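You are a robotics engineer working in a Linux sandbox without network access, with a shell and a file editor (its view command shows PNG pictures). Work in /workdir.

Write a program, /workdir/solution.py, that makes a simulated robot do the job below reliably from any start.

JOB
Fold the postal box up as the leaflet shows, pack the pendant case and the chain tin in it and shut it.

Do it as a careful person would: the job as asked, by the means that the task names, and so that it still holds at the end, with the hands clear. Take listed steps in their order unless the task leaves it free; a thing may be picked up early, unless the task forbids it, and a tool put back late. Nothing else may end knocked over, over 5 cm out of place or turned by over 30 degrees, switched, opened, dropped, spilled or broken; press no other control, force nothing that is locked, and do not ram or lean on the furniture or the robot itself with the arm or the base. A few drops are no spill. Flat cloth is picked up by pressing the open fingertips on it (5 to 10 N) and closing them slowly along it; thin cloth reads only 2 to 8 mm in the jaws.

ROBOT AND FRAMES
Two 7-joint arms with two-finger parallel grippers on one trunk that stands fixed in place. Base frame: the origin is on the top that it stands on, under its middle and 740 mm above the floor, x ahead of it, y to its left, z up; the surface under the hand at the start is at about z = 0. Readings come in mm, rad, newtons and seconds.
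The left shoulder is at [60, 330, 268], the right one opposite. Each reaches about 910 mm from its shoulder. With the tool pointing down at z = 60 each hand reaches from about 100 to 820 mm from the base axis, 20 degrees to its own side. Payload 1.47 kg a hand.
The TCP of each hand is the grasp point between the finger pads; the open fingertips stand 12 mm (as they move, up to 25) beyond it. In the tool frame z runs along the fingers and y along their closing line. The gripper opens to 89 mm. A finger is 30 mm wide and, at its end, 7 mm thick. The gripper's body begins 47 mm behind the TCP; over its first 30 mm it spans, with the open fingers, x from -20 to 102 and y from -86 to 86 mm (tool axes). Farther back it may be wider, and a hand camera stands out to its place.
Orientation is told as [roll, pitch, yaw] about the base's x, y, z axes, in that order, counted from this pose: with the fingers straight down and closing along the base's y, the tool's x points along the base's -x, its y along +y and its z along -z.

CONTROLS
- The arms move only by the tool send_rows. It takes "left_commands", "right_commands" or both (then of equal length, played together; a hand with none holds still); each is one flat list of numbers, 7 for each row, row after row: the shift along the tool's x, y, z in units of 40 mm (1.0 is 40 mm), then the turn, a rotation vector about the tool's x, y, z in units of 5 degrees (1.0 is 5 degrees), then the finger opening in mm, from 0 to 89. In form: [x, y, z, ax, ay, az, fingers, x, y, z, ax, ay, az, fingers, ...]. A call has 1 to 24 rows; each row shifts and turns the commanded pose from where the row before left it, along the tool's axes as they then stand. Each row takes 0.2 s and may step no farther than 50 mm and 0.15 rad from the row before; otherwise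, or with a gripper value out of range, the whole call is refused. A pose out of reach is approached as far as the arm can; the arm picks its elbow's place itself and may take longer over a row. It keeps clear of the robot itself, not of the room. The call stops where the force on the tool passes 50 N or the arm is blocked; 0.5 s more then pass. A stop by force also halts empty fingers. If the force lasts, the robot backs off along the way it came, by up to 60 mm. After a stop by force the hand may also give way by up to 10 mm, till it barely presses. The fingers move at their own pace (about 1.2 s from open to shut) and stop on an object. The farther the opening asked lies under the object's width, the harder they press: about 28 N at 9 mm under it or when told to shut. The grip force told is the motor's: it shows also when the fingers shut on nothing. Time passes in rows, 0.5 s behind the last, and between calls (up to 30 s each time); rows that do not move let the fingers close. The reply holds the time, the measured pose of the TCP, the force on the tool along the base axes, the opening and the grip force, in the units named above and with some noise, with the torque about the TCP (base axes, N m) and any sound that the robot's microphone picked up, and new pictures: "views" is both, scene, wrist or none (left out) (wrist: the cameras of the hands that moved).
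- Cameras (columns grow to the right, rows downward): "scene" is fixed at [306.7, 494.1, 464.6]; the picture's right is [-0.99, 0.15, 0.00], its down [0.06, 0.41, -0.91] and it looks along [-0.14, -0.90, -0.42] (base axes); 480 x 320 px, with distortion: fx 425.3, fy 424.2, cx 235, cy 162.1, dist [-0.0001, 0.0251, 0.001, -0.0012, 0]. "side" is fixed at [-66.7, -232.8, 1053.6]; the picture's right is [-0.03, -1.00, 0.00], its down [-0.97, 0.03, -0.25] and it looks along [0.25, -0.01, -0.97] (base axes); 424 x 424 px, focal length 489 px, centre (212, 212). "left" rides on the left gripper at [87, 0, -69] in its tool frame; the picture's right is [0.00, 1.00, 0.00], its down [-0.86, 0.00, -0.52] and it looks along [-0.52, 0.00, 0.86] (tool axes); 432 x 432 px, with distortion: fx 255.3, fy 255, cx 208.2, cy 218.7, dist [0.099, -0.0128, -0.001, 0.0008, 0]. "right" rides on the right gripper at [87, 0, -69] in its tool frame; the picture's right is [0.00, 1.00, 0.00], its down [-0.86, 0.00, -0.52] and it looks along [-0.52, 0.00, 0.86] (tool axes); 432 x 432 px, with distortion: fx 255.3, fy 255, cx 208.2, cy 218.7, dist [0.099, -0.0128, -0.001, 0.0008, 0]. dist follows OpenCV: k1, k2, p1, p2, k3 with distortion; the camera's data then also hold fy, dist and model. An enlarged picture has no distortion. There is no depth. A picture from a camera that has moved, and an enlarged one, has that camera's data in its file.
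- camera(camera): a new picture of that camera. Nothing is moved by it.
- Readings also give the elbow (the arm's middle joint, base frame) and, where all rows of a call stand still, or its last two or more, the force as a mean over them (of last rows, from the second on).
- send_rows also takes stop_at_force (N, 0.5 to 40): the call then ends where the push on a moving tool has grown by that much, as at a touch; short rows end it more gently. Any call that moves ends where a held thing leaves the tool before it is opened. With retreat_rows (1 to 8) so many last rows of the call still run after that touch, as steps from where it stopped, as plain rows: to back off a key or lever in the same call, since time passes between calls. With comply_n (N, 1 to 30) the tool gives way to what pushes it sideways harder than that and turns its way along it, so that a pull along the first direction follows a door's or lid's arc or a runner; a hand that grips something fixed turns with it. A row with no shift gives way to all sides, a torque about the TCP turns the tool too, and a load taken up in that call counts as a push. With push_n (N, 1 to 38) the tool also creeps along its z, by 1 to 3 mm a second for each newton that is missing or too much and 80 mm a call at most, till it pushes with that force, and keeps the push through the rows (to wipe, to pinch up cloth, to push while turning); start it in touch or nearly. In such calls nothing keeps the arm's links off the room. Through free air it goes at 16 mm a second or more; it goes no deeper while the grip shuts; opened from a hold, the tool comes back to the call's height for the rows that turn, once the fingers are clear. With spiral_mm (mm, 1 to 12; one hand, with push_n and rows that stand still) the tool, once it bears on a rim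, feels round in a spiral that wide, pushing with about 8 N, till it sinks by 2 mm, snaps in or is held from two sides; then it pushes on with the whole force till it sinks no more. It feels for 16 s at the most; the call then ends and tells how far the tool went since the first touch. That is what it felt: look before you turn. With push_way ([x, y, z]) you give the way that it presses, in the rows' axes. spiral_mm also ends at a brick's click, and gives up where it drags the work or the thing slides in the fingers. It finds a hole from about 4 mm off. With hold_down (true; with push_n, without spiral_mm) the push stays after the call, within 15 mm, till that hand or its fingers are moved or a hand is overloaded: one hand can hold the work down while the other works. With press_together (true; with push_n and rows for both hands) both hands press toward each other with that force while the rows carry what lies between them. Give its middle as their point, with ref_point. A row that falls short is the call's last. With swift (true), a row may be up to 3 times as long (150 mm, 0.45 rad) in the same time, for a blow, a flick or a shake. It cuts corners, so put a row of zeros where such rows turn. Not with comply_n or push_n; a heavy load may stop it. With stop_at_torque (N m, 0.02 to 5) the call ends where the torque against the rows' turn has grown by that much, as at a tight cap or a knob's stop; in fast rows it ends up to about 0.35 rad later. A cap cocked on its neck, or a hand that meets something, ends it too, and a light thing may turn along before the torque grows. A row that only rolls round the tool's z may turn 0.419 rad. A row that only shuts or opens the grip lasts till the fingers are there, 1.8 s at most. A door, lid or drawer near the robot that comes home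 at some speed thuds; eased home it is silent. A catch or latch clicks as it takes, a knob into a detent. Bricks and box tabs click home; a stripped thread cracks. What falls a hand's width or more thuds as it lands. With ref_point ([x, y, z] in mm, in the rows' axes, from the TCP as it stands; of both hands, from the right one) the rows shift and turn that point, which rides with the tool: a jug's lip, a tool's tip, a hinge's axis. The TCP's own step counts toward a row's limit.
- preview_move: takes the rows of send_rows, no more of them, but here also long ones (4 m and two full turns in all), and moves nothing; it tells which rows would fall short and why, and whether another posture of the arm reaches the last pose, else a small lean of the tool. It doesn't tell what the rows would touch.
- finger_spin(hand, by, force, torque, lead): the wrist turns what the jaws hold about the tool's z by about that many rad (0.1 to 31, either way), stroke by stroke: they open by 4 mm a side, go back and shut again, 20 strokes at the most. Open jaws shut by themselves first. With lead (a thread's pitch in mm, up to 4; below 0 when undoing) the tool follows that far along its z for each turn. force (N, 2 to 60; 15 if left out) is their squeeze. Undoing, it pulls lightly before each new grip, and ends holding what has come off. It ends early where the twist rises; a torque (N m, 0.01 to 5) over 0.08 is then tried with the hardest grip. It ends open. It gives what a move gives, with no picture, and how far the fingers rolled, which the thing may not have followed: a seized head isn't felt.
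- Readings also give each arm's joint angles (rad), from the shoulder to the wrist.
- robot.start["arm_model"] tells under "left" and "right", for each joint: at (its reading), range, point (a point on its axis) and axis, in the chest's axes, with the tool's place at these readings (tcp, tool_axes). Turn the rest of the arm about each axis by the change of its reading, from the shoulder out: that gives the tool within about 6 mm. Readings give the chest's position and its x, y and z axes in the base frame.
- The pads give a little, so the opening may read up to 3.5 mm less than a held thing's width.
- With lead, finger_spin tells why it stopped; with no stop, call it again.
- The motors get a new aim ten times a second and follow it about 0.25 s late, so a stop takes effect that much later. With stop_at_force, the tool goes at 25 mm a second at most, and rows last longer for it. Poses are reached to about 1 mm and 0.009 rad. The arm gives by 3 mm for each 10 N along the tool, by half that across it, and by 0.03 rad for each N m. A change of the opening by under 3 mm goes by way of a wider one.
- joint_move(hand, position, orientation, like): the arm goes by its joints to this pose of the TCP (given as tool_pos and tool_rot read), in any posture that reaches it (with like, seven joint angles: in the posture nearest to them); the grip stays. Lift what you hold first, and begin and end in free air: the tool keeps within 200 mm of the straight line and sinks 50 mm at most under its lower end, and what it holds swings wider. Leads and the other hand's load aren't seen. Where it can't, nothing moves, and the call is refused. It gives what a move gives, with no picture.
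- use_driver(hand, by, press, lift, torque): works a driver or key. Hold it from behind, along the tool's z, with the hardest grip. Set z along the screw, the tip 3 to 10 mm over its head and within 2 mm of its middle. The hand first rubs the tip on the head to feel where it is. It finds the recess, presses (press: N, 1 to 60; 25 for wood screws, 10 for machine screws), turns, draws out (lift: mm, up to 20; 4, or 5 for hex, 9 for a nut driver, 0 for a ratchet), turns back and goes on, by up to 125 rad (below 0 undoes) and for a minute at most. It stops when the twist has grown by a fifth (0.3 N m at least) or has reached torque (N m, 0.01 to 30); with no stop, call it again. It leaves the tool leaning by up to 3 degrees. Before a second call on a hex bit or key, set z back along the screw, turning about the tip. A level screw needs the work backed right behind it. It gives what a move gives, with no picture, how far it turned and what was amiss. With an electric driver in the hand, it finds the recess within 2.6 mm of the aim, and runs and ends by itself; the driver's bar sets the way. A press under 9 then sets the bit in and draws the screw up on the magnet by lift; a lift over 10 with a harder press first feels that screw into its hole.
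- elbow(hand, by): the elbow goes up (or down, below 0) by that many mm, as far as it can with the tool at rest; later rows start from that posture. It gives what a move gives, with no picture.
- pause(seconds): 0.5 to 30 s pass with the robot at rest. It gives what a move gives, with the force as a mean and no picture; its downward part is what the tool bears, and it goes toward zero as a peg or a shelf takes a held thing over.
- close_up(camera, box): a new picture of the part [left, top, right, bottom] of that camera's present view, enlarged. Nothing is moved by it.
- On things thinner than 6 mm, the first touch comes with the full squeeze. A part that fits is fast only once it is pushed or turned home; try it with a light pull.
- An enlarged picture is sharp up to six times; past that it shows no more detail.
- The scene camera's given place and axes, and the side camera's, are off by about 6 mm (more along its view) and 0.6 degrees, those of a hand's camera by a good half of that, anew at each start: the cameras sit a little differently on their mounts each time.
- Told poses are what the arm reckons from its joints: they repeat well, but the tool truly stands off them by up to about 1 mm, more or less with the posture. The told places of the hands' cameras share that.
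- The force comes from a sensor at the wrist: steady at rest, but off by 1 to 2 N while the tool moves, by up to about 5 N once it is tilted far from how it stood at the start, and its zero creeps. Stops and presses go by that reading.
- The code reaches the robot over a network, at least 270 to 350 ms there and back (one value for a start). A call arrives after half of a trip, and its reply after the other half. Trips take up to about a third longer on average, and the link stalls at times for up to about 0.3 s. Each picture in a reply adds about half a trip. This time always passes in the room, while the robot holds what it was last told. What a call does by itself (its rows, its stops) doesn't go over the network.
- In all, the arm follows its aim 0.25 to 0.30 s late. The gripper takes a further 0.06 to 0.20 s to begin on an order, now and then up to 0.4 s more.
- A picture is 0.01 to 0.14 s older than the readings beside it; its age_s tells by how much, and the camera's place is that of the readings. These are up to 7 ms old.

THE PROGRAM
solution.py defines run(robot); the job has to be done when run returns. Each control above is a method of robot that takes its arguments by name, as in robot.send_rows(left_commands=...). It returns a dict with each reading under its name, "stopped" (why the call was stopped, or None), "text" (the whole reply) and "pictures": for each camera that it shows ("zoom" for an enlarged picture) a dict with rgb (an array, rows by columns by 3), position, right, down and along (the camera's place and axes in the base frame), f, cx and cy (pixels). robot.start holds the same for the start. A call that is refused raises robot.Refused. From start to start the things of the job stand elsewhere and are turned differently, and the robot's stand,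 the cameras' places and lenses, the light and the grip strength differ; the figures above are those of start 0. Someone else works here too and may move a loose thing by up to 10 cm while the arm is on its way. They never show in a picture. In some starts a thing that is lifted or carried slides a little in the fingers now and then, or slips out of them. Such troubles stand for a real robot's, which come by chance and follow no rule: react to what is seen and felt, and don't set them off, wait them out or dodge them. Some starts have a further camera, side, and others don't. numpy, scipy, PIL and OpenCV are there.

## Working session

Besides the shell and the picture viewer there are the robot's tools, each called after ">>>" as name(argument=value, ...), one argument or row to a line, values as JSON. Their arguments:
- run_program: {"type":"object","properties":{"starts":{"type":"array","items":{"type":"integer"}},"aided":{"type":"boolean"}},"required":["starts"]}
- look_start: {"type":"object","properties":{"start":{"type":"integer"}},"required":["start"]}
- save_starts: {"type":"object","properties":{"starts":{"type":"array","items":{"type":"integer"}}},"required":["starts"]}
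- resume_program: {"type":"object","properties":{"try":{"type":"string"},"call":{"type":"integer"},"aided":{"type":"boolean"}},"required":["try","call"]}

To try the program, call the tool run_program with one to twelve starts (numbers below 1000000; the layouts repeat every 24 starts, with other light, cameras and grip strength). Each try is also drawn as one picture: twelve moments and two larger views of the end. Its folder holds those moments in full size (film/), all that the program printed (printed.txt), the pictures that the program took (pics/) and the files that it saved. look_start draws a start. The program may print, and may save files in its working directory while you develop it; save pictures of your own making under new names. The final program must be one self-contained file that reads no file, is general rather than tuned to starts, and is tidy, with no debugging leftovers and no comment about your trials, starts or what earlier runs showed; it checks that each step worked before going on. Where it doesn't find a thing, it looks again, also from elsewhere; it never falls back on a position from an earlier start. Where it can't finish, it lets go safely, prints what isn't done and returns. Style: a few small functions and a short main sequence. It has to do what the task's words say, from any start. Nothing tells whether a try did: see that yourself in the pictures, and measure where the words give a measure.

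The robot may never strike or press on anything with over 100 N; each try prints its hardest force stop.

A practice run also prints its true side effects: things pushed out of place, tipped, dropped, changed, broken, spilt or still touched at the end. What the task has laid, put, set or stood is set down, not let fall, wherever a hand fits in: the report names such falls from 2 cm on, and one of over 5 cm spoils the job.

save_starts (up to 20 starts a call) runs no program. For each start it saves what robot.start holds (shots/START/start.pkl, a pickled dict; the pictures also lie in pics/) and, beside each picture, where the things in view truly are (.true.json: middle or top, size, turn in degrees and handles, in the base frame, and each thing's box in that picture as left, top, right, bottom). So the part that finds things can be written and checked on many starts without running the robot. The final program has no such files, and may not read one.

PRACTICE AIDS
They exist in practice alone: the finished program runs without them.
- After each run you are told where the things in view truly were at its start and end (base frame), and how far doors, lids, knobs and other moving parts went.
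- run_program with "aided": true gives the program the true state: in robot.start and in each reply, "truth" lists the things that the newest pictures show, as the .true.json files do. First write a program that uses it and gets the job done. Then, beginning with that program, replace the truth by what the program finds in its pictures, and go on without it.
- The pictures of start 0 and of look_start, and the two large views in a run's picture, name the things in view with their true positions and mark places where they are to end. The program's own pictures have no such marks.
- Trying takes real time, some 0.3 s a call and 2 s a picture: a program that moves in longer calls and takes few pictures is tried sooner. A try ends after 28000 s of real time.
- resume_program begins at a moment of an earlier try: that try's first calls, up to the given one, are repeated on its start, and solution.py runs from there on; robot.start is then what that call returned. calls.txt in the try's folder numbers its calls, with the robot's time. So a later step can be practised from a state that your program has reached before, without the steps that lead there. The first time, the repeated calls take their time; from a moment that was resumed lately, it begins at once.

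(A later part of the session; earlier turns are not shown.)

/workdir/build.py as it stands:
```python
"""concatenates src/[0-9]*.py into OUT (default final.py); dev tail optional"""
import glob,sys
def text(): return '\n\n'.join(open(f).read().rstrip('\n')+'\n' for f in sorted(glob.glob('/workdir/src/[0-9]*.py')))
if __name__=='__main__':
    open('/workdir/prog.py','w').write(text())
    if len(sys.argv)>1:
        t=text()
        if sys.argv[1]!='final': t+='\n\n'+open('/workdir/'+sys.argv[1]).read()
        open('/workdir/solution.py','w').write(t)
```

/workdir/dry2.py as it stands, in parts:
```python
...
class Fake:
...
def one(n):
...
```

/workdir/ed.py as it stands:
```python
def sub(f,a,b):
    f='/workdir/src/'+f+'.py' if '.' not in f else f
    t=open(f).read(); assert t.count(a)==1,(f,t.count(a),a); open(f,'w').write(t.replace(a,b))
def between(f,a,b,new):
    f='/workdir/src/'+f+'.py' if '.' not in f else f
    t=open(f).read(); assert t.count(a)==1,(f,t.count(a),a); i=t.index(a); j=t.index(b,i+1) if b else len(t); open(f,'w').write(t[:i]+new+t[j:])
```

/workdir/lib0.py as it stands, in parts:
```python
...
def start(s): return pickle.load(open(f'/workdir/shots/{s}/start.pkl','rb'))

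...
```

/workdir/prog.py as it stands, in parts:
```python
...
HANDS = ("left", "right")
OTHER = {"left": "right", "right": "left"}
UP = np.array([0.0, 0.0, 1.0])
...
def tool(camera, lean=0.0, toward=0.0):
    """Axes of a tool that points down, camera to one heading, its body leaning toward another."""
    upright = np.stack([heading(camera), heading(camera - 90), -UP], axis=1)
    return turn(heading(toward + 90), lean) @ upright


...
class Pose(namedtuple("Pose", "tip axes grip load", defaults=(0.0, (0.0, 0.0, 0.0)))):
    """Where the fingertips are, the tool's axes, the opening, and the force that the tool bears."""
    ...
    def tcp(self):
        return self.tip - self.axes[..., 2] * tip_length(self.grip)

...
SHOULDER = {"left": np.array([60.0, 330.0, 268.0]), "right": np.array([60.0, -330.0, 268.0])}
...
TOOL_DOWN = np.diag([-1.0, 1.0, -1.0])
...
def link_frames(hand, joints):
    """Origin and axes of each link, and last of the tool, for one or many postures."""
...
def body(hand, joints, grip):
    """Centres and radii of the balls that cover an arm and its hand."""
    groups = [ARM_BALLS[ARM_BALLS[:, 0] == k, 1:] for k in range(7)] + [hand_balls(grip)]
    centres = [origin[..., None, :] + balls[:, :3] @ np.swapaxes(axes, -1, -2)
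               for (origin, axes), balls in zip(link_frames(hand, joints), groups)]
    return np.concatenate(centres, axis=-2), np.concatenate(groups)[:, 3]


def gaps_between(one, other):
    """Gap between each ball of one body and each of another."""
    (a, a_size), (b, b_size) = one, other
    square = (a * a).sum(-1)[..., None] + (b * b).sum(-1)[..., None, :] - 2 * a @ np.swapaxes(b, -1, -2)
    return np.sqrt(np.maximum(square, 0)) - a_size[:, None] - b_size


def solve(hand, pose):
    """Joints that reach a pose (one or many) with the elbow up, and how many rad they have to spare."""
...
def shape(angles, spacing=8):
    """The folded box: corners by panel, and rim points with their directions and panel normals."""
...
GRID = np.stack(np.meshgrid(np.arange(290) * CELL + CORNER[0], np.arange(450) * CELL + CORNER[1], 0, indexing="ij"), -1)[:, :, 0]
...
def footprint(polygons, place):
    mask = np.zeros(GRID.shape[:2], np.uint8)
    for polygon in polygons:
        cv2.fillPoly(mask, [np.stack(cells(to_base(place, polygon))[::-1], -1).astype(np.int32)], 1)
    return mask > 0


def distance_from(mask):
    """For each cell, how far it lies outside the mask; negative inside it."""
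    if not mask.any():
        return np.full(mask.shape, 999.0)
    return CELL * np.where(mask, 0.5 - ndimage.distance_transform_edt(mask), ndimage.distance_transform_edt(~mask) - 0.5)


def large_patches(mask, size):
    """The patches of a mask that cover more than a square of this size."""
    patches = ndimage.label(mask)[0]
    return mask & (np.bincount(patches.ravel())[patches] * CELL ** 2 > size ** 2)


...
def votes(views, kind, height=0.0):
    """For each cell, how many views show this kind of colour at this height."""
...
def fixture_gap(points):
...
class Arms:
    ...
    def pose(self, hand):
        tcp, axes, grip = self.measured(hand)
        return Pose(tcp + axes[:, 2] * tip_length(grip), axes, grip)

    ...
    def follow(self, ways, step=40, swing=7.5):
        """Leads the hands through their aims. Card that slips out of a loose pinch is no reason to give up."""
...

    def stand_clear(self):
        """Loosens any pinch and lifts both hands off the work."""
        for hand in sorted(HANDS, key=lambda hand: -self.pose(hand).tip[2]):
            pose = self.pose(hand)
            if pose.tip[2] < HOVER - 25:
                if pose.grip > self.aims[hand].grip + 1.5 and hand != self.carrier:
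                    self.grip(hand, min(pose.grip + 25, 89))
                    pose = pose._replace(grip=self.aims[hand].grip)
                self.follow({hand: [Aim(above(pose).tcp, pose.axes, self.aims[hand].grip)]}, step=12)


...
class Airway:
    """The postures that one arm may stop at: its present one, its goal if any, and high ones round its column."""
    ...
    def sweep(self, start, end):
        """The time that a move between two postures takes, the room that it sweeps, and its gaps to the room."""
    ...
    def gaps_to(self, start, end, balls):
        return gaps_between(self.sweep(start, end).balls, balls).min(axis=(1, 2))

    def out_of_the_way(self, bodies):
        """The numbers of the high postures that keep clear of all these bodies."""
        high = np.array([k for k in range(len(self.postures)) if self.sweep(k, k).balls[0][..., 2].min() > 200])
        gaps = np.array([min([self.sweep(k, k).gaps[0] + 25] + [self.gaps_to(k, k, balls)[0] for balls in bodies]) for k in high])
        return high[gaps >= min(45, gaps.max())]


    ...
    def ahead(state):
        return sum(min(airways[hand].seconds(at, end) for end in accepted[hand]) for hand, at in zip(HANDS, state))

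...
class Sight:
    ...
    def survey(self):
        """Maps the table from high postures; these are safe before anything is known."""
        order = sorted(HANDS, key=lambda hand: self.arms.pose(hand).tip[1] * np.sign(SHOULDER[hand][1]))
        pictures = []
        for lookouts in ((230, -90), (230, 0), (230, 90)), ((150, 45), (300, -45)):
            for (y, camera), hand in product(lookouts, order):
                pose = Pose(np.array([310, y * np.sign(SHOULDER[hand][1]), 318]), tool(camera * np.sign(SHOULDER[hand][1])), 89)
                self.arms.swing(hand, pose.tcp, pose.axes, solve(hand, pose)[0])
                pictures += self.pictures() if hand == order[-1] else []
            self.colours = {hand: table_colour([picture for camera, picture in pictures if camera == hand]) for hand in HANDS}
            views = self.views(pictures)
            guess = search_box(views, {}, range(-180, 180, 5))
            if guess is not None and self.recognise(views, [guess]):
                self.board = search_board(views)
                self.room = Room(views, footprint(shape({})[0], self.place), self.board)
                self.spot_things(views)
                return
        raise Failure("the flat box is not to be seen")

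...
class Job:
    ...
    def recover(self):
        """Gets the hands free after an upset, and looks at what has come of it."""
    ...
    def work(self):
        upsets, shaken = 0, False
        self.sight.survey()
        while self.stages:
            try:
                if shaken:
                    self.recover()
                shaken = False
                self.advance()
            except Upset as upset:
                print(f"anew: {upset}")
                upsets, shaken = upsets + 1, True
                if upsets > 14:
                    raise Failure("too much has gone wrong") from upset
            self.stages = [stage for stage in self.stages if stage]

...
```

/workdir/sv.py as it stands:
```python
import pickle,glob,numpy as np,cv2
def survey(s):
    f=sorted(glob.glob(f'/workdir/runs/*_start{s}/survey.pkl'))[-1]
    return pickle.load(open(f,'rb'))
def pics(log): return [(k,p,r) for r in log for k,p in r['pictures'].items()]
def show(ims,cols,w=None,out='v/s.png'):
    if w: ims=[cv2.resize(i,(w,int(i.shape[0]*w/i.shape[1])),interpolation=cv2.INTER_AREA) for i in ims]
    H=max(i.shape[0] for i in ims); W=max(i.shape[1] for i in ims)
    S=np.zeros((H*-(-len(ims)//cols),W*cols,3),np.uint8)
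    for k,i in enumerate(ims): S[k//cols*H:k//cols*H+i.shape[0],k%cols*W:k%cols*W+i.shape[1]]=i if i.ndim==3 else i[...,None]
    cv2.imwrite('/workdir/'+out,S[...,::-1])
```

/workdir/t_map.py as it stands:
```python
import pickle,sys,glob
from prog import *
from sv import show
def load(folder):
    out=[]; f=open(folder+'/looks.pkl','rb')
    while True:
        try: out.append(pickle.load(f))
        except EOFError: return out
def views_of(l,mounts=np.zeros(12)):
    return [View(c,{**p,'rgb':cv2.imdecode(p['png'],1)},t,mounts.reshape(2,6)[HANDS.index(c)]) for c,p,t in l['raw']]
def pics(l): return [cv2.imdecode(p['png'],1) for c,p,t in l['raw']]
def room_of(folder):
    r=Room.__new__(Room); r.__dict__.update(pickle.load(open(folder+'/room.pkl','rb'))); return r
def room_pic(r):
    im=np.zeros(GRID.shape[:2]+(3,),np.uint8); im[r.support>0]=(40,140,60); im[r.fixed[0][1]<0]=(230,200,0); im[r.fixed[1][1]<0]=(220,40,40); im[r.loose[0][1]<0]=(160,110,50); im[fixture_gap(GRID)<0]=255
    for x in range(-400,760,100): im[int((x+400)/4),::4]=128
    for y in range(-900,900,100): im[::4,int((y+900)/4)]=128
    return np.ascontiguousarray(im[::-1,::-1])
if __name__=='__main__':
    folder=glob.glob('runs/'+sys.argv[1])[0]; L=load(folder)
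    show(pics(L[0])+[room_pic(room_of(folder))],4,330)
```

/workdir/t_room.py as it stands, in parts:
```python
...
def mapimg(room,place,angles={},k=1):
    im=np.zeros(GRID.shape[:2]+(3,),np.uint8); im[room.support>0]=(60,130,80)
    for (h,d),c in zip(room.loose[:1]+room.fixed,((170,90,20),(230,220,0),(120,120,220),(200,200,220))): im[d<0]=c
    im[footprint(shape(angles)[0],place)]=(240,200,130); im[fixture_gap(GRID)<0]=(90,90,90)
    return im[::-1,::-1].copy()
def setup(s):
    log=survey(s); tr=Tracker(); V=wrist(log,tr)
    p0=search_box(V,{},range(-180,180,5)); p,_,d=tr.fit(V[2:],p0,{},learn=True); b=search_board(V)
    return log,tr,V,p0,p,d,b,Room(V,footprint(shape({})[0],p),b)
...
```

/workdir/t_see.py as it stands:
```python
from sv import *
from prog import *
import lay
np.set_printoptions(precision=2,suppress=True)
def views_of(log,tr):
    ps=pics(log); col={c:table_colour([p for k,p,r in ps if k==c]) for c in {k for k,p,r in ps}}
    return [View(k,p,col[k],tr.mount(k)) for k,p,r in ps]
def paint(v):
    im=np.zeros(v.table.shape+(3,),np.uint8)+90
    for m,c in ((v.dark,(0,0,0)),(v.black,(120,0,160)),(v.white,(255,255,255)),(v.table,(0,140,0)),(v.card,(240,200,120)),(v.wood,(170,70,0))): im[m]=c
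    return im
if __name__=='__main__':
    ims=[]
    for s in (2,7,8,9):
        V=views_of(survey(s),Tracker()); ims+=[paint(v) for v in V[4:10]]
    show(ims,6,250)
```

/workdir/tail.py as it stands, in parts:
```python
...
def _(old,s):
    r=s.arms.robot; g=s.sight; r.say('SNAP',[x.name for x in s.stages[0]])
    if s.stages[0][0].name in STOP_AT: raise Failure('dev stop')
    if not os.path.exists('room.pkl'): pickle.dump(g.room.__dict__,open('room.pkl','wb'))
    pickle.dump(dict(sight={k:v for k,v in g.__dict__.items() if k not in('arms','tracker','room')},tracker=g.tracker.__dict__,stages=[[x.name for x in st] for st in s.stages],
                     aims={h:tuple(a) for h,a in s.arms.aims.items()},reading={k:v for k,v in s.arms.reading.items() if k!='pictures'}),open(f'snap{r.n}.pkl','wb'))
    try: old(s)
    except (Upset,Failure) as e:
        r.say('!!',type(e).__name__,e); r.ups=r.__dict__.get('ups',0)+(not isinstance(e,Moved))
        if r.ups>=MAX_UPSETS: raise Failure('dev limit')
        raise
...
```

```bash
cd /workdir; sed -i "s/if k not in('arms','tracker','room')/if k not in('arms','tracker','room','latest')/" tail.py; cat > t_st.py <<'EOF'
import pickle,glob,json
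from prog import *
np.set_printoptions(precision=2,suppress=True,linewidth=200)
S={int(f.split('/')[1]):pickle.load(open(f,'rb')) for f in glob.glob('shots/*/start.pkl')}
for n in sorted(S,key=lambda n:(n%24,n)):
    s=S[n]; B={h:body(h,np.array(s[h+'_joint angles']),89) for h in HANDS}
    print(n%24,n,*[f"{h[0]} {np.round(s[h+'_tool_pos']).astype(int)} yaw {np.degrees(s[h+'_tool_rot'][2]):.0f} q3 {s[h+'_joint angles'][2]:.1f}" for h in HANDS],'gap %.0f'%gaps_between(*B.values()).min())
EOF
python3 t_st.py
```

```text
0 0 l [388 -48 339] yaw 0 q3 0.1 r [  69 -730  236] yaw 0 q3 -0.1 gap 249
1 1 l [377 448 343] yaw 0 q3 0.5 r [554   9 246] yaw -0 q3 0.4 gap 321
1 49 l [390 346 313] yaw 0 q3 0.6 r [463  20 331] yaw -0 q3 0.1 gap 164
1 73 l [426 378 317] yaw 0 q3 -0.8 r [509 -11 298] yaw 0 q3 0.4 gap 227
1 97 l [418 402 260] yaw 0 q3 0.3 r [506 -16 233] yaw 0 q3 0.4 gap 256
1 121 l [432 508 268] yaw 0 q3 0.3 r [462  21 259] yaw 0 q3 0.2 gap 293
2 2 l [ 69 730 342] yaw -0 q3 -0.0 r [463  15 338] yaw 0 q3 0.2 gap 317
3 3 l [457 194 297] yaw 0 q3 -0.8 r [ 369 -130  334] yaw 0 q3 -0.4 gap 171
4 4 l [384 259 316] yaw 0 q3 -0.7 r [490 -56 266] yaw 0 q3 0.4 gap 174
4 100 l [500 358 238] yaw 0 q3 1.9 r [386 -69 330] yaw 0 q3 0.0 gap 286
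5 5 l [356 164 331] yaw 0 q3 -0.4 r [ 433 -163  234] yaw 0 q3 -0.9 gap 188
5 101 l [410 216 253] yaw 0 q3 -0.3 r [ 429 -174  272] yaw 0 q3 -0.9 gap 216
6 6 l [361 289 343] yaw 0 q3 -0.5 r [ 377 -103  293] yaw 1 q3 -0.2 gap 222
6 102 l [386 255 298] yaw 0 q3 -0.8 r [383 -79 306] yaw 0 q3 -0.1 gap 158
7 7 l [542 310 243] yaw 0 q3 -1.4 r [ 451 -104  269] yaw 0 q3 0.0 gap 253
7 103 l [379 266 343] yaw -0 q3 -0.7 r [ 433 -162  243] yaw 0 q3 -0.9 gap 274
8 8 l [449 249 325] yaw 0 q3 -0.8 r [ 365 -142  323] yaw 0 q3 -0.4 gap 230
8 104 l [425 184 248] yaw 0 q3 -0.3 r [ 410 -214  309] yaw 0 q3 -0.8 gap 232
9 9 l [436 153 267] yaw 0 q3 -0.2 r [ 422 -190  286] yaw 0 q3 -0.9 gap 170
9 105 l [424 186 272] yaw 0 q3 -0.3 r [ 430 -172  248] yaw 0 q3 -0.9 gap 184
10 10 l [428 476 250] yaw 0 q3 0.6 r [462  13 292] yaw 0 q3 0.2 gap 264
10 106 l [437 504 250] yaw 0 q3 0.8 r [456  80 279] yaw 0 q3 0.1 gap 205
11 11 l [394 243 270] yaw 0 q3 -0.3 r [ 444 -129  259] yaw 0 q3 -0.2 gap 202
11 107 l [405 224 276] yaw 0 q3 -0.3 r [ 354 -167  333] yaw 0 q3 -0.4 gap 228
12 12 l [360 291 335] yaw 0 q3 -0.7 r [381 -90 334] yaw 0 q3 -0.1 gap 206
12 108 l [441 376 290] yaw -0 q3 0.8 r [388 -54 326] yaw 0 q3 0.1 gap 236
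13 13 l [ 68 731 343] yaw 0 q3 -0.0 r [385  72 310] yaw 0 q3 0.1 gap 221
13 109 l [ 68 730 247] yaw 0 q3 -0.0 r [458  65 271] yaw 0 q3 0.1 gap 271
14 14 l [463  12 308] yaw 0 q3 0.2 r [ 454 -381  250] yaw 0 q3 0.8 gap 224
14 110 l [385  69 311] yaw 0 q3 -0.0 r [ 380 -265  329] yaw 0 q3 -0.7 gap 161
15 15 l [448 115 246] yaw 0 q3 0.0 r [ 396 -239  297] yaw 0 q3 -0.8 gap 191
15 111 l [425 184 302] yaw 0 q3 -0.3 r [ 424 -186  249] yaw 0 q3 -0.9 gap 201
16 16 l [354 166 324] yaw 0 q3 -0.4 r [ 436 -156  261] yaw 0 q3 -0.9 gap 173
16 112 l [395 241 286] yaw 0 q3 -0.3 r [ 431 -169  290] yaw 0 q3 -0.9 gap 237
17 17 l [382  85 330] yaw 0 q3 -0.2 r [ 422 -191  310] yaw 0 q3 -0.8 gap 108
17 113 l [368 133 322] yaw 0 q3 -0.4 r [ 410 -216  277] yaw 0 q3 -0.8 gap 182
18 18 l [382 262 314] yaw 0 q3 -0.3 r [ 447 -117  284] yaw 0 q3 -0.1 gap 214
18 114 l [403 229 315] yaw 0 q3 -0.3 r [ 443 -137  260] yaw 0 q3 -0.4 gap 200
19 19 l [460 -43 243] yaw 0 q3 0.1 r [ 186 -710  303] yaw 0 q3 -0.0 gap 282
19 115 l [462 -28 249] yaw 0 q3 0.2 r [ 186 -710  343] yaw 0 q3 -0.1 gap 293
20 20 l [441 141 251] yaw 0 q3 -0.2 r [ 451 -338  253] yaw -0 q3 -1.0 gap 304
21 21 l [467 299 267] yaw 0 q3 -1.0 r [ 441 -142  245] yaw 0 q3 -0.9 gap 267
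22 22 l [377 267 298] yaw 0 q3 -0.7 r [381 -91 329] yaw 0 q3 -0.1 gap 186
23 23 l [415 206 288] yaw 0 q3 -0.3 r [ 364 -146  325] yaw 0 q3 -0.4 gap 186
```

```bash
cd /workdir; cat > t_st.py <<'EOF'
import pickle,glob,json
from prog import *
np.set_printoptions(precision=0,suppress=True,linewidth=200)
S={int(f.split('/')[1]):pickle.load(open(f,'rb')) for f in glob.glob('shots/*/start.pkl')}
leaf={}
for n in S:
    for f in glob.glob(f'shots/{n}/pics/*.true.json'):
        d=json.load(open(f)); d=d if isinstance(d,list) else d.get('things',d)
        for t in d:
            if 'leaflet' in t['name']: leaf[n%24]=t['centre'][0]
R=[]
for n in S:
    s=S[n]
    if n%24 not in leaf: continue
    edge=leaf[n%24]-115
    for h in HANDS:
        sg=np.sign(SHOULDER[h][1]); q=np.linspace(s[h+'_joint angles'],solve(h,Pose(np.array([310,230*sg,318]),tool(-90*sg),89))[0],40)
        c,r=body(h,q,89); g=(np.hypot(np.maximum(edge-c[...,0],0),np.maximum(600-c[...,2],0))-r).min(axis=1)
        R.append((g.min(),n,h,g[0],g.argmin()))
for r in sorted(R)[:10]: print(np.round(r[0]),r[1:3],np.round(r[3]),r[4])
EOF
python3 t_st.py
```

```text
-26.0 (49, 'right') -21.0 3
-17.0 (73, 'right') 8.0 11
-13.0 (14, 'left') 1.0 7
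-12.0 (8, 'left') -12.0 0
-10.0 (1, 'right') 49.0 17
-8.0 (106, 'right') 30.0 12
-3.0 (10, 'right') 18.0 9
-3.0 (7, 'left') 63.0 11
-1.0 (21, 'left') 39.0 16
7.0 (19, 'left') 64.0 16
```

```bash
cd /workdir; cat > e1.py <<'EOF'
from ed import *
sub('7_drive','''    def stand_clear(self):''','''    def draw_in(self):
        """Brings the hands down and toward their columns, away from any shelf ahead."""
        ways = {}
        for hand, aim in self.aims.items():
            lower = aim.tcp - UP * np.clip(aim.tcp[2] - 260, 0, 40)
            reach = (lower - SHOULDER[hand]) * [1, 1, 0]
            ways[hand] = [aim._replace(tcp=lower), aim._replace(tcp=lower - reach * (1 - 290 / max(reach[0], 290)))]
        self.follow(ways, step=20)

    def stand_clear(self):''')
sub('9_job','''        order = sorted(HANDS, key=lambda hand: self.arms.pose(hand).tip[1] * np.sign(SHOULDER[hand][1]))
''','''        self.arms.draw_in()
        order = sorted(HANDS, key=lambda hand: self.arms.pose(hand).tip[1] * np.sign(SHOULDER[hand][1]))
''')
sub('9_job','''        self.sight.survey()
        while self.stages:
            try:
                if shaken:
                    self.recover()
''','''        while self.stages:
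            try:
                if self.sight.room is None:
                    self.sight.survey()
                elif shaken:
                    self.recover()
''')
EOF
python3 e1.py; python3 build.py; python3 build.py tail.py; cat > t_st.py <<'EOF'
import pickle,glob,json
from prog import *
S={int(f.split('/')[1]):pickle.load(open(f,'rb')) for f in glob.glob('shots/*/start.pkl')}
R=[]
for n,s in S.items():
    q={}; y={}
    for h in HANDS:
        t=np.array(s[h+'_tool_pos'],float); t[2]-=np.clip(t[2]-260,0,40); r=(t-SHOULDER[h])*[1,1,0]; t=t-r*(1-290/max(r[0],290))
        q[h],sp=solve(h,Pose(t-UP*12.4,TOOL_DOWN,89)); y[h]=t[1]*np.sign(SHOULDER[h][1])
        q[h][6]+=2*np.pi*np.round((s[h+'_joint angles'][6]-q[h][6])/2/np.pi)
    g=gaps_between(*[body(h,q[h],89) for h in HANDS]).min(); fx=99
    for cam in (-90,0,90):
      for h in sorted(HANDS,key=y.get):
        sg=np.sign(SHOULDER[h][1]); e=solve(h,Pose(np.array([310,230*sg,318]),tool(cam*sg),89))[0]; B=body(h,np.linspace(q[h],e,30),89)
        g=min(g,gaps_between(B,body(OTHER[h],q[OTHER[h]],89)).min()); q[h]=e
    R.append((round(g),n))
print(sorted(R)[:8])
EOF
python3 t_st.py; OMP_NUM_THREADS=1 OPENBLAS_NUM_THREADS=1 timeout 560 python3 dry2.py 1 19
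```

```text
[(154, 17), (191, 16), (193, 102), (194, 110), (200, 3), (200, 5), (206, 113), (210, 23)]
1: cpu 93 sim 848 calls 457 Dr Dr Sr Sl Sl Sr Sr
   tight {('room', 'jm'): (2, 'left back ear')}
19: cpu 122 sim 833 calls 470 Dr Dr Dl Dl Sl Sl Sr
   tight {('room', 'rows'): (-7, ''), ('room', 'jm'): (-7, '')}
   anew: there is no free way for the arms
   giving up, there is no room for the lid's edge; not done: lid's edge
```

```bash
cd /workdir; cat > t_d6.py <<'EOF'
from dry2 import *
import dry2
_tr=prog.route
def route(airways,accepted):
    m,c=_tr(airways,accepted)
    if c>25: sys.stderr.write(f"route cost {c:.0f} ctx {F[0].ctx} log {F[0].log[-3:]} place {F[0].place} moves {m} start gaps {[ (h,airways[h].sweep(0,0).gaps, airways[h].sweep(1,1).gaps) for h in HANDS]} tips {[(h,F[0].p[h][0]) for h in HANDS]}\n")
    return m,c
prog.route=route
F=[]
_i=Fake.__init__
def i(s,n): _i(s,n); F.append(s)
Fake.__init__=i
print(one(int(sys.argv[1])))
r=F[0].job.sight.room
from t_map import room_pic
im=room_pic(r); m=footprint(shape(F[0].angles)[0],F[0].place)[::-1,::-1]; im[m]=(200,180,140); show([im],1,900)
EOF
OMP_NUM_THREADS=1 OPENBLAS_NUM_THREADS=1 python3 t_d6.py 19 -v
```

```text
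19: cpu 116 sim 833 calls 470 Dr Dr Dl Dl ls:l@[ 248. -109.  24.] rs:l Sl rbe:r@[308. -9. 91.] lfe:l lbe:l rfe:r fw:l Sl iw:r@[ 328. -208. 346.] bw:l rw:l Sr lw:l@[ 268. -368. 346.] f:l l:l
   tight {('room', 'rows'): (-7, ''), ('room', 'jm'): (-7, '')}
   anew: there is no free way for the arms
   giving up, there is no room for the lid's edge; not done: lid's edgeroute cost 74 ctx  log [] place [ 247. -236.   24.] moves (('left', 2), ('right', 1)) start gaps [('left', array([-7.]), array([2.])), ('right', array([63.]), array([99.]))] tips [('left', array([310., 230., 330.])), ('right', array([ 310., -230.,  330.]))]
route cost 783 ctx lid's edge log ['', '', 'l:l'] place [ 268. -368.  346.] moves (('left', 5), ('left', 7), ('right', 1)) start gaps [('left', array([62.]), array([65.])), ('right', array([77.]), array([54.]))] tips [('left', array([ 284., -307.,  135.])), ('right', array([ 236., -495.,  135.]))]
route cost 785 ctx lid's edge log ['', '', 'l:l'] place [ 268. -368.  346.] moves (('left', 5), ('left', 7), ('right', 1)) start gaps [('left', array([62.]), array([65.])), ('right', array([77.]), array([54.]))] tips [('left', array([ 284., -307.,  135.])), ('right', array([ 236., -495.,  135.]))]
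route cost 783 ctx lid's edge log ['', '', 'l:l'] place [ 268. -368.  346.] moves (('left', 5), ('left', 7), ('right', 1)) start gaps [('left', array([62.]), array([65.])), ('right', array([77.]), array([54.]))] tips [('left', array([ 284., -307.,  135.])), ('right', array([ 236., -495.,  135.]))]
route cost 785 ctx lid's edge log ['', '', 'l:l'] place [ 268. -368.  346.] moves (('left', 5), ('left', 7), ('right', 1)) start gaps [('left', array([62.]), array([65.])), ('right', array([77.]), array([54.]))] tips [('left', array([ 284., -307.,  135.])), ('right', array([ 236., -495.,  135.]))]
route cost 783 ctx lid's edge log ['', '', 'l:l'] place [ 268. -368.  346.] moves (('left', 5), ('right', 1), ('left', 7)) start gaps [('left', array([62.]), array([65.])), ('right', array([77.]), array([50.]))] tips [('left', array([ 284., -307.,  135.])), ('right', array([ 236., -495.,  135.]))]
route cost 785 ctx lid's edge log ['', '', 'l:l'] place [ 268. -368.  346.] moves (('left', 5), ('right', 1), ('left', 7)) start gaps [('left', array([62.]), array([65.])), ('right', array([77.]), array([50.]))] tips [('left', array([ 284., -307.,  135.])), ('right', array([ 236., -495.,  135.]))]
route cost 783 ctx lid's edge log ['', '', 'l:l'] place [ 268. -368.  346.] moves (('left', 5), ('left', 7), ('right', 1)) start gaps [('left', array([62.]), array([65.])), ('right', array([77.]), array([54.]))] tips [('left', array([ 284., -307.,  135.])), ('right', array([ 236., -495.,  135.]))]
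route cost 785 ctx lid's edge log ['', '', 'l:l'] place [ 268. -368.  346.] moves (('left', 5), ('right', 1), ('left', 7)) start gaps [('left', array([62.]), array([65.])), ('right', array([77.]), array([54.]))] tips [('left', array([ 284., -307.,  135.])), ('right', array([ 236., -495.,  135.]))]
route cost 783 ctx lid's edge log ['', '', 'l:l'] place [ 268. -368.  346.] moves (('left', 5), ('left', 7), ('right', 1)) start gaps [('left', array([62.]), array([65.])), ('right', array([77.]), array([52.]))] tips [('left', array([ 284., -307.,  135.])), ('right', array([ 236., -495.,  135.]))]
route cost 785 ctx lid's edge log ['', '', 'l:l'] place [ 268. -368.  346.] moves (('left', 5), ('right', 1), ('left', 7)) start gaps [('left', array([62.]), array([65.])), ('right', array([77.]), array([52.]))] tips [('left', array([ 284., -307.,  135.])), ('right', array([ 236., -495.,  135.]))]
route cost 783 ctx lid's edge log ['', '', 'l:l'] place [ 268. -368.  346.] moves (('left', 5), ('left', 7), ('right', 1)) start gaps [('left', array([62.]), array([65.])), ('right', array([77.]), array([21.]))] tips [('left', array([ 284., -307.,  135.])), ('right', array([ 236., -495.,  135.]))]
route cost 785 ctx lid's edge log ['', '', 'l:l'] place [ 268. -368.  346.] moves (('left', 5), ('right', 1), ('left', 7)) start gaps [('left', array([62.]), array([65.])), ('right', array([77.]), array([21.]))] tips [('left', array([ 284., -307.,  135.])), ('right', array([ 236., -495.,  135.]))]
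```

View /workdir/v/s.png

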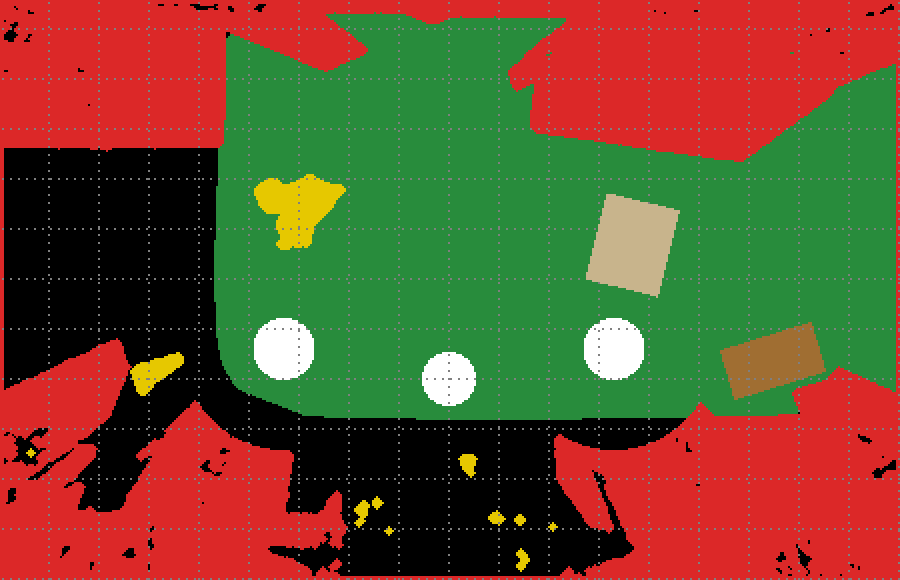

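```bash
cd /workdir; cat > t_d6.py <<'EOF'
from dry2 import *
import dry2
_tv=prog.travel
def tv(arms,room,box,tracks):
    try: _tv(arms,room,box,tracks)
    except Upset:
        pickle.dump((room,box,tracks,arms.reading),open('stuck.pkl','wb')); raise SystemExit
prog.travel=tv
print(one(int(sys.argv[1])))
EOF
OMP_NUM_THREADS=1 OPENBLAS_NUM_THREADS=1 python3 t_d6.py 19 -v; cat > t_d7.py <<'EOF'
import pickle
from prog import *
np.set_printoptions(precision=1,suppress=True,linewidth=200)
room,box,tracks,r=pickle.load(open('stuck.pkl','rb'))
A={h:Airway(room,(box,np.zeros(len(box))),h,r[h+'_joint angles'],r[h+'_opening'],solve(h,tracks[h][0])[0] if h in tracks else None) for h in HANDS}
a=A['left']; print(a.postures[0])
for k in range(1,len(a.postures)):
    s=a.sweep(0,k); print(k,a.postures[k],link_frames('left',a.postures[k])[-1][0],s.seconds,'room %.0f'%s.gaps.min(),'arm %.0f'%a.gaps_to(0,k,A['right'].sweep(0,0).balls).min())
acc={'right':[1],'left':a.out_of_the_way([body('right',solve('right',p)[0],p.grip) for p in tracks['right']])}
print(acc,route(A,acc))
EOF
python3 t_d7.py
```

```text
[1.2 0.6 0.  1.5 0.2 0.8 0.8]
1 [1.2 0.6 0.  1.4 0.2 1.  0.8] [ 283.5 -306.6  194.9] 1.6365429068322888 room 62 arm 66
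2 [1.2 0.5 0.  1.3 0.2 1.1 0.9] [ 283.5 -306.6  264.9] 1.816897358654975 room 62 arm 66
3 [ 1.6 -0.8  0.   2.5 -0.   1.4  0.8] [ 60.   65.  274.6] 2.888699670361727 room -18 arm -15
4 [ 1.  -0.8  0.   2.5 -0.   1.4  0.8] [192.5 100.5 274.6] 2.888699670361727 room -18 arm 66
5 [ 0.5 -0.8  0.   2.5 -0.   1.4  0.8] [289.5 197.5 274.6] 2.888699670361727 room -18 arm 66
6 [-0.  -0.8 -0.   2.5 -0.   1.4  0.8] [325.  330.  274.6] inf room -8 arm 66
7 [-0.5 -0.8 -0.   2.5  0.   1.4  0.8] [289.5 462.5 274.6] inf room -32 arm 66
8 [-1.  -0.8 -0.   2.5 -0.   1.4  0.8] [192.5 559.5 274.6] inf room -72 arm 66
9 [-1.6 -0.8 -0.   2.5  0.   1.4  0.8] [ 60.  595.  274.6] inf room -108 arm 66
{'right': [1], 'left': array([6, 7, 8])} ((('left', 5), ('left', 7), ('right', 1)), np.float64(782.7116125035916))
```

```bash
cd /workdir; cat > e1.py <<'EOF'
from ed import *
between('4_room','''        abreast, x = table[''','''        self.loose = [(30.0''','''        x = GRID[..., 0]
        abreast = abs(x[:, 0] - 80) < 60
        beyond = (table[abreast].mean(axis=0) > 0.5) & (np.cumsum(table[::-1], axis=0)[::-1] == 0)
        drop |= beyond & (drop[beyond].mean() > 0.4)
        behind_robot = (fixture_gap(GRID) < 140) & (-150 < x) & (x < 60) & (votes(views, "gaudy") == 0)
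        free = table | drop | behind_robot | ndimage.binary_dilation(box_cover, iterations=2)
        taken = ~ndimage.binary_closing(free, iterations=2)
        large, no_wall = large_patches(taken, 220), (x < 60) & ((table | drop)[abreast].mean(axis=0) > 0.5)
        self.fixed = [(80.0, distance_from(taken & ~large)), (280.0, distance_from(large)), (999.0, distance_from(large & ~no_wall))]
''')
EOF
python3 e1.py; python3 build.py; cat t_room.py | head -40
```

```text
from t_see import *
import time,sys
def wrist(log,tr):
    ps=[(k,p) for k,p,r in pics(log) if k in HANDS]; col={c:table_colour([p for k,p in ps if k==c]) for c in HANDS}
    return [View(k,p,col[k],tr.mount(k)) for k,p in ps]
def tru(log):
    T={}
    for r in log:
        for t in r.get('truth',[]): T[t['name']]=t
    return T
def boxpose(T):
    K={'postal box':(0,0),'postal box left side':(-86.5,0),'postal box right side':(86.5,0),'postal box back wall':(0,71.6),'postal box front wall':(0,-71.6),'postal box lid':(0,122.6),'postal box lid flap':(0,255.7)}
    a=np.array([K[n] for n in K if n in T]); w=np.array([T[n].get('pivot',T[n].get('centre'))[:2] for n in K if n in T])
    a0,w0=a-a.mean(0),w-w.mean(0); y=np.degrees(np.arctan2((a0[:,0]*w0[:,1]-a0[:,1]*w0[:,0]).sum(),(a0*w0).sum()))
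    return np.r_[w.mean(0)-turn(UP,y)[:2,:2]@a.mean(0),y]
def mapimg(room,place,angles={},k=1):
    im=np.zeros(GRID.shape[:2]+(3,),np.uint8); im[room.support>0]=(60,130,80)
    for (h,d),c in zip(room.loose[:1]+room.fixed,((170,90,20),(230,220,0),(120,120,220),(200,200,220))): im[d<0]=c
    im[footprint(shape(angles)[0],place)]=(240,200,130); im[fixture_gap(GRID)<0]=(90,90,90)
    return im[::-1,::-1].copy()
def setup(s):
    log=survey(s); tr=Tracker(); V=wrist(log,tr)
    p0=search_box(V,{},range(-180,180,5)); p,_,d=tr.fit(V[2:],p0,{},learn=True); b=search_board(V)
    return log,tr,V,p0,p,d,b,Room(V,footprint(shape({})[0],p),b)
if __name__=='__main__':
    ims=[]
    for s in map(int,sys.argv[1:]):
        t0=time.time(); log,tr,V,p0,p,d,b,room=setup(s); T=tru(log); tp=boxpose(T); tb=T['order board']
        print(s,'coarse',p0-tp,'fit',p-tp,round(d,2),'board',b[:2]-tb['centre'][:2],(b[2]-tb['yaw']+90)%180-90,'m',tr.mounts.round(1),round(time.time()-t0,1))
        ims.append(mapimg(room,p))
    show(ims,4,380)
```

```bash
cd /workdir; cat > t_d8.py <<'EOF'
from t_room import *
from multiprocessing import Pool
def f(s):
    log,tr,V,p0,p,d,b,room=setup(s); im=mapimg(room,p); cv2.putText(im,str(s),(10,40),0,1.2,(255,0,0),2); return im
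if __name__=='__main__':
    with Pool(2) as P: show(P.map(f,range(24)),6,260)
EOF
OMP_NUM_THREADS=1 OPENBLAS_NUM_THREADS=1 python3 t_d8.py; OMP_NUM_THREADS=1 OPENBLAS_NUM_THREADS=1 timeout 400 python3 dry2.py 19 0
```

```text
19: cpu 104 sim 838 calls 455 Dr Dr Dl Dl Sl Sl Sr
   tight {('room', 'rows'): (4, 'front wall')}
0: cpu 126 sim 843 calls 451 Dl Dr Dr Sl Sl Sr Sr
```

View /workdir/v/s.png

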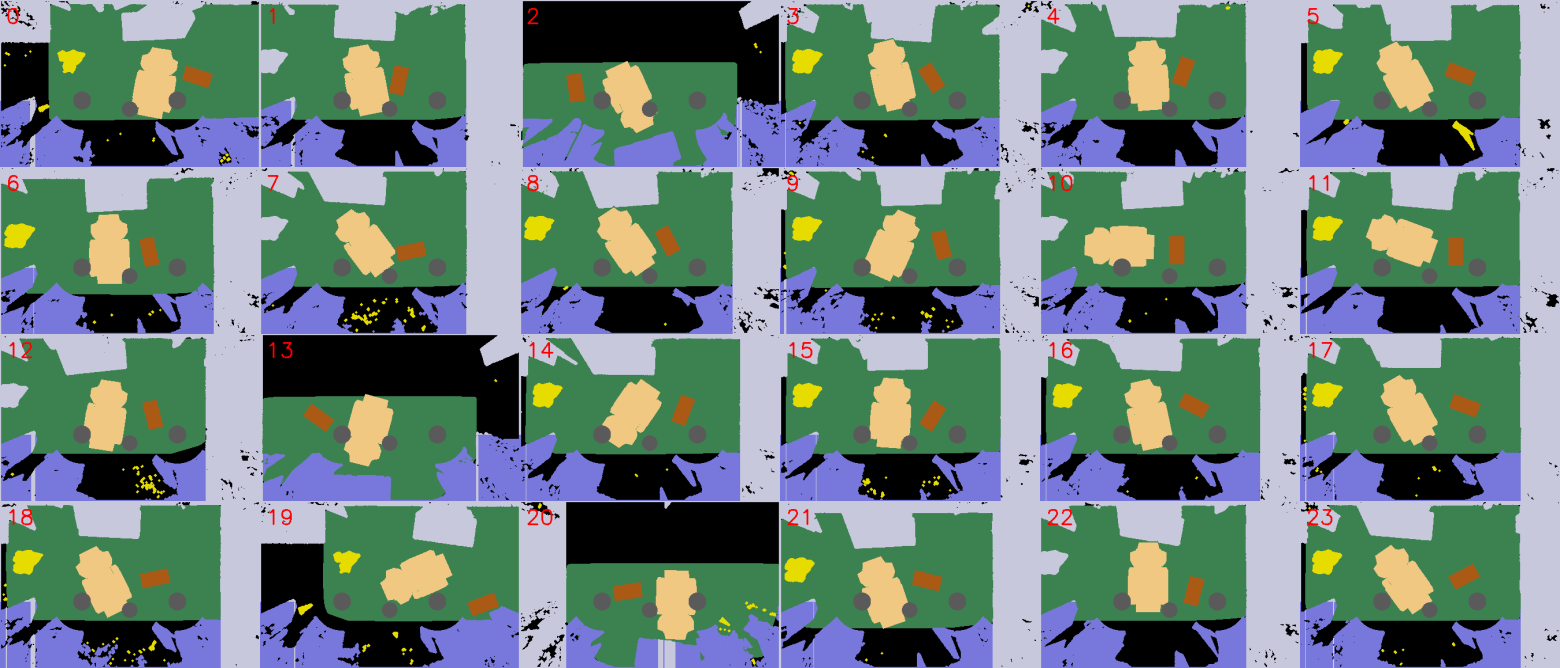

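```bash
cd /workdir; python3 build.py tail.py; grep -n "latest" tail.py | cut -c1-120
```

```text
73:    pickle.dump(dict(sight={k:v for k,v in g.__dict__.items() if k not in('arms','tracker','room','latest')},tracker=
```

>>> run_program(
  starts=[50,61,68,69,60,55,49,51,62,43],
  aided=true,
)

```text
start 50: the program ran to its end; ended at 818 s after 401 calls; force stops 0; side effects: none; picture: runs/047_start50/film.png
truly, at the start (base frame, mm): postal box middle [138.0, 157.0, 2.0], turned 114.0 degrees; pendant case middle [104.0, 505.0, 19.0], turned 99.0 degrees; postal box inside top [136.0, 156.0, 3.0], turned 114.0 degrees; chain tin middle [197.0, 519.0, 18.0], turned 99.0 degrees; postal box left front ear middle [273.0, 95.0, 2.0], turned to -0.0 degrees (shut 90.0, open 0.0); postal box inner wall middle [279.0, 220.0, 2.0], turned to -0.0 degrees (shut 90.0, open 0.0); order board middle [151.0, 512.0, 5.0], turned 99.0 degrees; postal box wall top middle [253.0, 209.0, 2.0], turned to -0.0 degrees (shut 90.0, open 0.0); postal box left side middle [184.0, 54.0, 2.0], turned to -0.0 degrees (shut 90.0, open 0.0); postal box front wall middle [226.0, 197.0, 2.0], turned to -0.0 degrees (shut 90.0, open 0.0); postal box left back ear middle [96.0, 15.0, 2.0], turned to 0.0 degrees (shut 90.0, open 0.0); postal box right front ear middle [181.0, 299.0, 2.0], turned to -0.0 degrees (shut 90.0, open 0.0)
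truly, at the end (base frame, mm): postal box middle [200.0, 82.0, 39.0], turned -163.0 degrees; pendant case middle [104.0, 505.0, 19.0], turned 99.0 degrees; postal box inside top [200.0, 80.0, 39.0], turned -163.0 degrees; chain tin middle [197.0, 519.0, 18.0], turned 99.0 degrees; postal box wall top middle [190.0, 113.0, 118.0], turned to 91.5 degrees (shut 90.0, open 0.0); postal box right side middle [120.0, 44.0, 61.0], turned to 89.9 degrees (shut 90.0, open 0.0); postal box right lid wing middle [175.0, -114.0, 25.0], turned to 96.7 degrees (shut 90.0, open 0.0); postal box right front ear middle [132.0, 109.0, 96.0], turned to 89.6 degrees (shut 90.0, open 0.0); postal box right back ear middle [165.0, -5.0, 24.0], turned to 85.1 degrees (shut 90.0, open 0.0); postal box inner wall middle [188.0, 122.0, 94.0], turned to 87.7 degrees (shut 90.0, open 0.0); postal box front wall middle [186.0, 128.0, 98.0], turned to 89.4 degrees (shut 90.0, open 0.0); postal box lid middle [250.0, -90.0, 5.0], turned to 3.3 degrees (shut 90.0, open 0.0); postal box left front ear middle [242.0, 141.0, 96.0], turned to 89.6 degrees (shut 90.0, open 0.0); postal box left back ear middle [276.0, 28.0, 24.0], turned to 84.9 degrees (shut 90.0, open 0.0); postal box back wall middle [224.0, -1.0, 2.0], turned to 31.3 degrees (shut 90.0, open 0.0); postal box left side middle [286.0, 94.0, 61.0], turned to 89.8 degrees (shut 90.0, open 0.0)
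truly, parts that move: postal box left front ear turns from 90 (shut) to 0 (open) degrees: -0 at the start, -60.1 to 166.4 on the way, 89.6 at the end; postal box inner wall turns from 90 (shut) to 0 (open) degrees: -0 at the start, -1.8 to 109.1 on the way, 87.7 at the end; postal box wall top turns from 90 (shut) to 0 (open) degrees: -0 at the start, -2.2 to 98 on the way, 91.5 at the end; postal box left side turns from 90 (shut) to 0 (open) degrees: -0 at the start, -0 to 155.1 on the way, 89.8 at the end; postal box front wall turns from 90 (shut) to 0 (open) degrees: -0 at the start, -0.1 to 90.5 on the way, 89.4 at the end; postal box left back ear turns from 90 (shut) to 0 (open) degrees: 0 at the start, -60 to 164.4 on the way, 84.9 at the end; postal box right front ear turns from 90 (shut) to 0 (open) degrees: -0 at the start, -51.8 to 166.7 on the way, 89.6 at the end; postal box back wall turns from 90 (shut) to 0 (open) degrees: -0 at the start, -0.1 to 80 on the way, 31.3 at the end
giving up, the box is not to be seen; not done: right wing, left wing, flap, pendant case, chain tin, lid, lid's edge

start 61: the program ran to its end; ended at 848 s after 438 calls; force stops 1, the hardest at 50 N; side effects: none; picture: runs/047_start61/film.png
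truly, at the start (base frame, mm): postal box middle [145.0, 136.0, 2.0], turned 75.0 degrees; pendant case middle [206.0, 528.0, 19.0], turned -36.0 degrees; postal box inside top [143.0, 136.0, 3.0], turned 75.0 degrees; chain tin middle [151.0, 452.0, 18.0], turned -36.0 degrees; postal box inner wall middle [294.0, 96.0, 2.0], turned to -0.0 degrees (shut 90.0, open 0.0); postal box wall top middle [267.0, 103.0, 2.0], turned to -0.0 degrees (shut 90.0, open 0.0); postal box front wall middle [239.0, 111.0, 2.0], turned to -0.0 degrees (shut 90.0, open 0.0); postal box right front ear middle [268.0, 219.0, 2.0], turned to -0.0 degrees (shut 90.0, open 0.0); postal box left front ear middle [210.0, 2.0, 2.0], turned to -0.0 degrees (shut 90.0, open 0.0); order board middle [179.0, 490.0, 5.0], turned -36.0 degrees; postal box right side middle [174.0, 244.0, 2.0], turned to -0.0 degrees (shut 90.0, open 0.0); postal box left side middle [116.0, 27.0, 2.0], turned to -0.0 degrees (shut 90.0, open 0.0)
truly, at the end (base frame, mm): postal box middle [190.0, 81.0, 38.0], turned -161.0 degrees; pendant case middle [206.0, 528.0, 19.0], turned -36.0 degrees; postal box inside top [190.0, 79.0, 38.0], turned -161.0 degrees; chain tin middle [151.0, 452.0, 18.0], turned -36.0 degrees; postal box wall top middle [179.0, 113.0, 117.0], turned to 90.9 degrees (shut 90.0, open 0.0); postal box right side middle [112.0, 41.0, 60.0], turned to 89.9 degrees (shut 90.0, open 0.0); postal box right lid wing middle [172.0, -116.0, 25.0], turned to 96.1 degrees (shut 90.0, open 0.0); postal box right back ear middle [158.0, -7.0, 24.0], turned to 86.3 degrees (shut 90.0, open 0.0); postal box right front ear middle [121.0, 107.0, 95.0], turned to 89.6 degrees (shut 90.0, open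 0.0); postal box inner wall middle [176.0, 122.0, 93.0], turned to 88.3 degrees (shut 90.0, open 0.0); postal box front wall middle [174.0, 128.0, 96.0], turned to 89.4 degrees (shut 90.0, open 0.0); postal box lid middle [248.0, -88.0, 6.0], turned to 3.6 degrees (shut 90.0, open 0.0); postal box left back ear middle [269.0, 30.0, 24.0], turned to 84.4 degrees (shut 90.0, open 0.0); postal box left front ear middle [229.0, 143.0, 95.0], turned to 89.6 degrees (shut 90.0, open 0.0); postal box back wall middle [218.0, -1.0, 2.0], turned to 30.5 degrees (shut 90.0, open 0.0); postal box left side middle [276.0, 97.0, 60.0], turned to 89.5 degrees (shut 90.0, open 0.0)
truly, parts that move: postal box inner wall turns from 90 (shut) to 0 (open) degrees: -0 at the start, -0.3 to 110.1 on the way, 88.3 at the end; postal box wall top turns from 90 (shut) to 0 (open) degrees: -0 at the start, -0 to 98 on the way, 90.9 at the end; postal box front wall turns from 90 (shut) to 0 (open) degrees: -0 at the start, -2 to 90.5 on the way, 89.4 at the end; postal box right front ear turns from 90 (shut) to 0 (open) degrees: -0 at the start, -57.9 to 167.9 on the way, 89.6 at the end; postal box left front ear turns from 90 (shut) to 0 (open) degrees: -0 at the start, -54 to 165.8 on the way, 89.6 at the end; postal box right side turns from 90 (shut) to 0 (open) degrees: -0 at the start, -0 to 154.5 on the way, 89.9 at the end; postal box left side turns from 90 (shut) to 0 (open) degrees: -0 at the start, -0 to 153.3 on the way, 89.5 at the end; postal box left back ear turns from 90 (shut) to 0 (open) degrees: 0 at the start, -53.9 to 162.6 on the way, 84.4 at the end
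anew: stopped in row 4 (left hand): the force on the tool passed its limit at 50 N (the readings are from after the stop); the commanded pose is now the measured one
giving up, the box is not to be seen; not done: right wing, left wing, flap, pendant case, chain tin, lid, lid's edge

start 68: the program ran to its end; ended at 803 s after 409 calls; force stops 1, the hardest at 50 N; side effects: none; picture: runs/047_start68/film.png
truly, at the start (base frame, mm): postal box middle [94.0, -184.0, 2.0], turned 89.0 degrees; pendant case middle [119.0, 198.0, 19.0], turned 9.0 degrees; postal box inside top [93.0, -184.0, 3.0], turned 89.0 degrees; chain tin middle [134.0, 105.0, 18.0], turned 9.0 degrees; postal box inner wall middle [249.0, -187.0, 2.0], turned to -0.0 degrees (shut 90.0, open 0.0); postal box wall top middle [221.0, -186.0, 2.0], turned to -0.0 degrees (shut 90.0, open 0.0); postal box left front ear middle [190.0, -298.0, 2.0], turned to -0.0 degrees (shut 90.0, open 0.0); postal box front wall middle [192.0, -186.0, 2.0], turned to -0.0 degrees (shut 90.0, open 0.0); postal box right front ear middle [194.0, -74.0, 2.0], turned to -0.0 degrees (shut 90.0, open 0.0); order board middle [126.0, 151.0, 5.0], turned 9.0 degrees; postal box left side middle [93.0, -296.0, 2.0], turned to -0.0 degrees (shut 90.0, open 0.0)
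truly, at the end (base frame, mm): postal box middle [246.0, -206.0, 38.0], turned -15.0 degrees; pendant case middle [119.0, 198.0, 19.0], turned 9.0 degrees; postal box inside top [246.0, -204.0, 38.0], turned -15.0 degrees; chain tin middle [134.0, 105.0, 18.0], turned 9.0 degrees; postal box wall top middle [237.0, -238.0, 117.0], turned to 92.7 degrees (shut 90.0, open 0.0); postal box right front ear middle [289.0, -266.0, 95.0], turned to 89.6 degrees (shut 90.0, open 0.0); postal box front wall middle [233.0, -254.0, 97.0], turned to 89.5 degrees (shut 90.0, open 0.0); postal box inner wall middle [234.0, -248.0, 93.0], turned to 86.5 degrees (shut 90.0, open 0.0); postal box left front ear middle [178.0, -236.0, 95.0], turned to 89.6 degrees (shut 90.0, open 0.0); postal box left side middle [166.0, -171.0, 60.0], turned to 90.0 degrees (shut 90.0, open 0.0); postal box left back ear middle [209.0, -120.0, 24.0], turned to 85.3 degrees (shut 90.0, open 0.0); postal box lid middle [293.0, -33.0, 6.0], turned to 3.5 degrees (shut 90.0, open 0.0); postal box right back ear middle [321.0, -150.0, 24.0], turned to 85.0 degrees (shut 90.0, open 0.0); postal box back wall middle [269.0, -122.0, 2.0], turned to 30.5 degrees (shut 90.0, open 0.0); postal box right side middle [333.0, -217.0, 60.0], turned to 89.9 degrees (shut 90.0, open 0.0); postal box left lid wing middle [196.0, -4.0, 6.0], turned to 0.3 degrees (shut 90.0, open 0.0)
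truly, parts that move: postal box inner wall turns from 90 (shut) to 0 (open) degrees: -0 at the start, -0.9 to 109.6 on the way, 86.5 at the end; postal box wall top turns from 90 (shut) to 0 (open) degrees: -0 at the start, -0 to 98 on the way, 92.7 at the end; postal box left front ear turns from 90 (shut) to 0 (open) degrees: -0 at the start, -63.1 to 168.3 on the way, 89.6 at the end; postal box front wall turns from 90 (shut) to 0 (open) degrees: -0 at the start, -0.4 to 90.5 on the way, 89.5 at the end; postal box right front ear turns from 90 (shut) to 0 (open) degrees: -0 at the start, -55 to 168 on the way, 89.6 at the end; postal box left side turns from 90 (shut) to 0 (open) degrees: -0 at the start, -0 to 156.1 on the way, 90 at the end; postal box right side turns from 90 (shut) to 0 (open) degrees: -0 at the start, -0 to 153.6 on the way, 89.9 at the end; postal box right back ear turns from 90 (shut) to 0 (open) degrees: 0 at the start, -54.9 to 165 on the way, 85 at the end
anew: stopped in row 5 (right hand): the force on the tool passed its limit at 50 N (the readings are from after the stop); the commanded pose is now the measured one
giving up, the box is not to be seen; not done: right wing, left wing, flap, pendant case, chain tin, lid, lid's edge

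start 69: the program ran to its end; ended at 1515 s after 766 calls; force stops 2, the hardest at 50 N; side effects: none; picture: runs/047_start69/film.png
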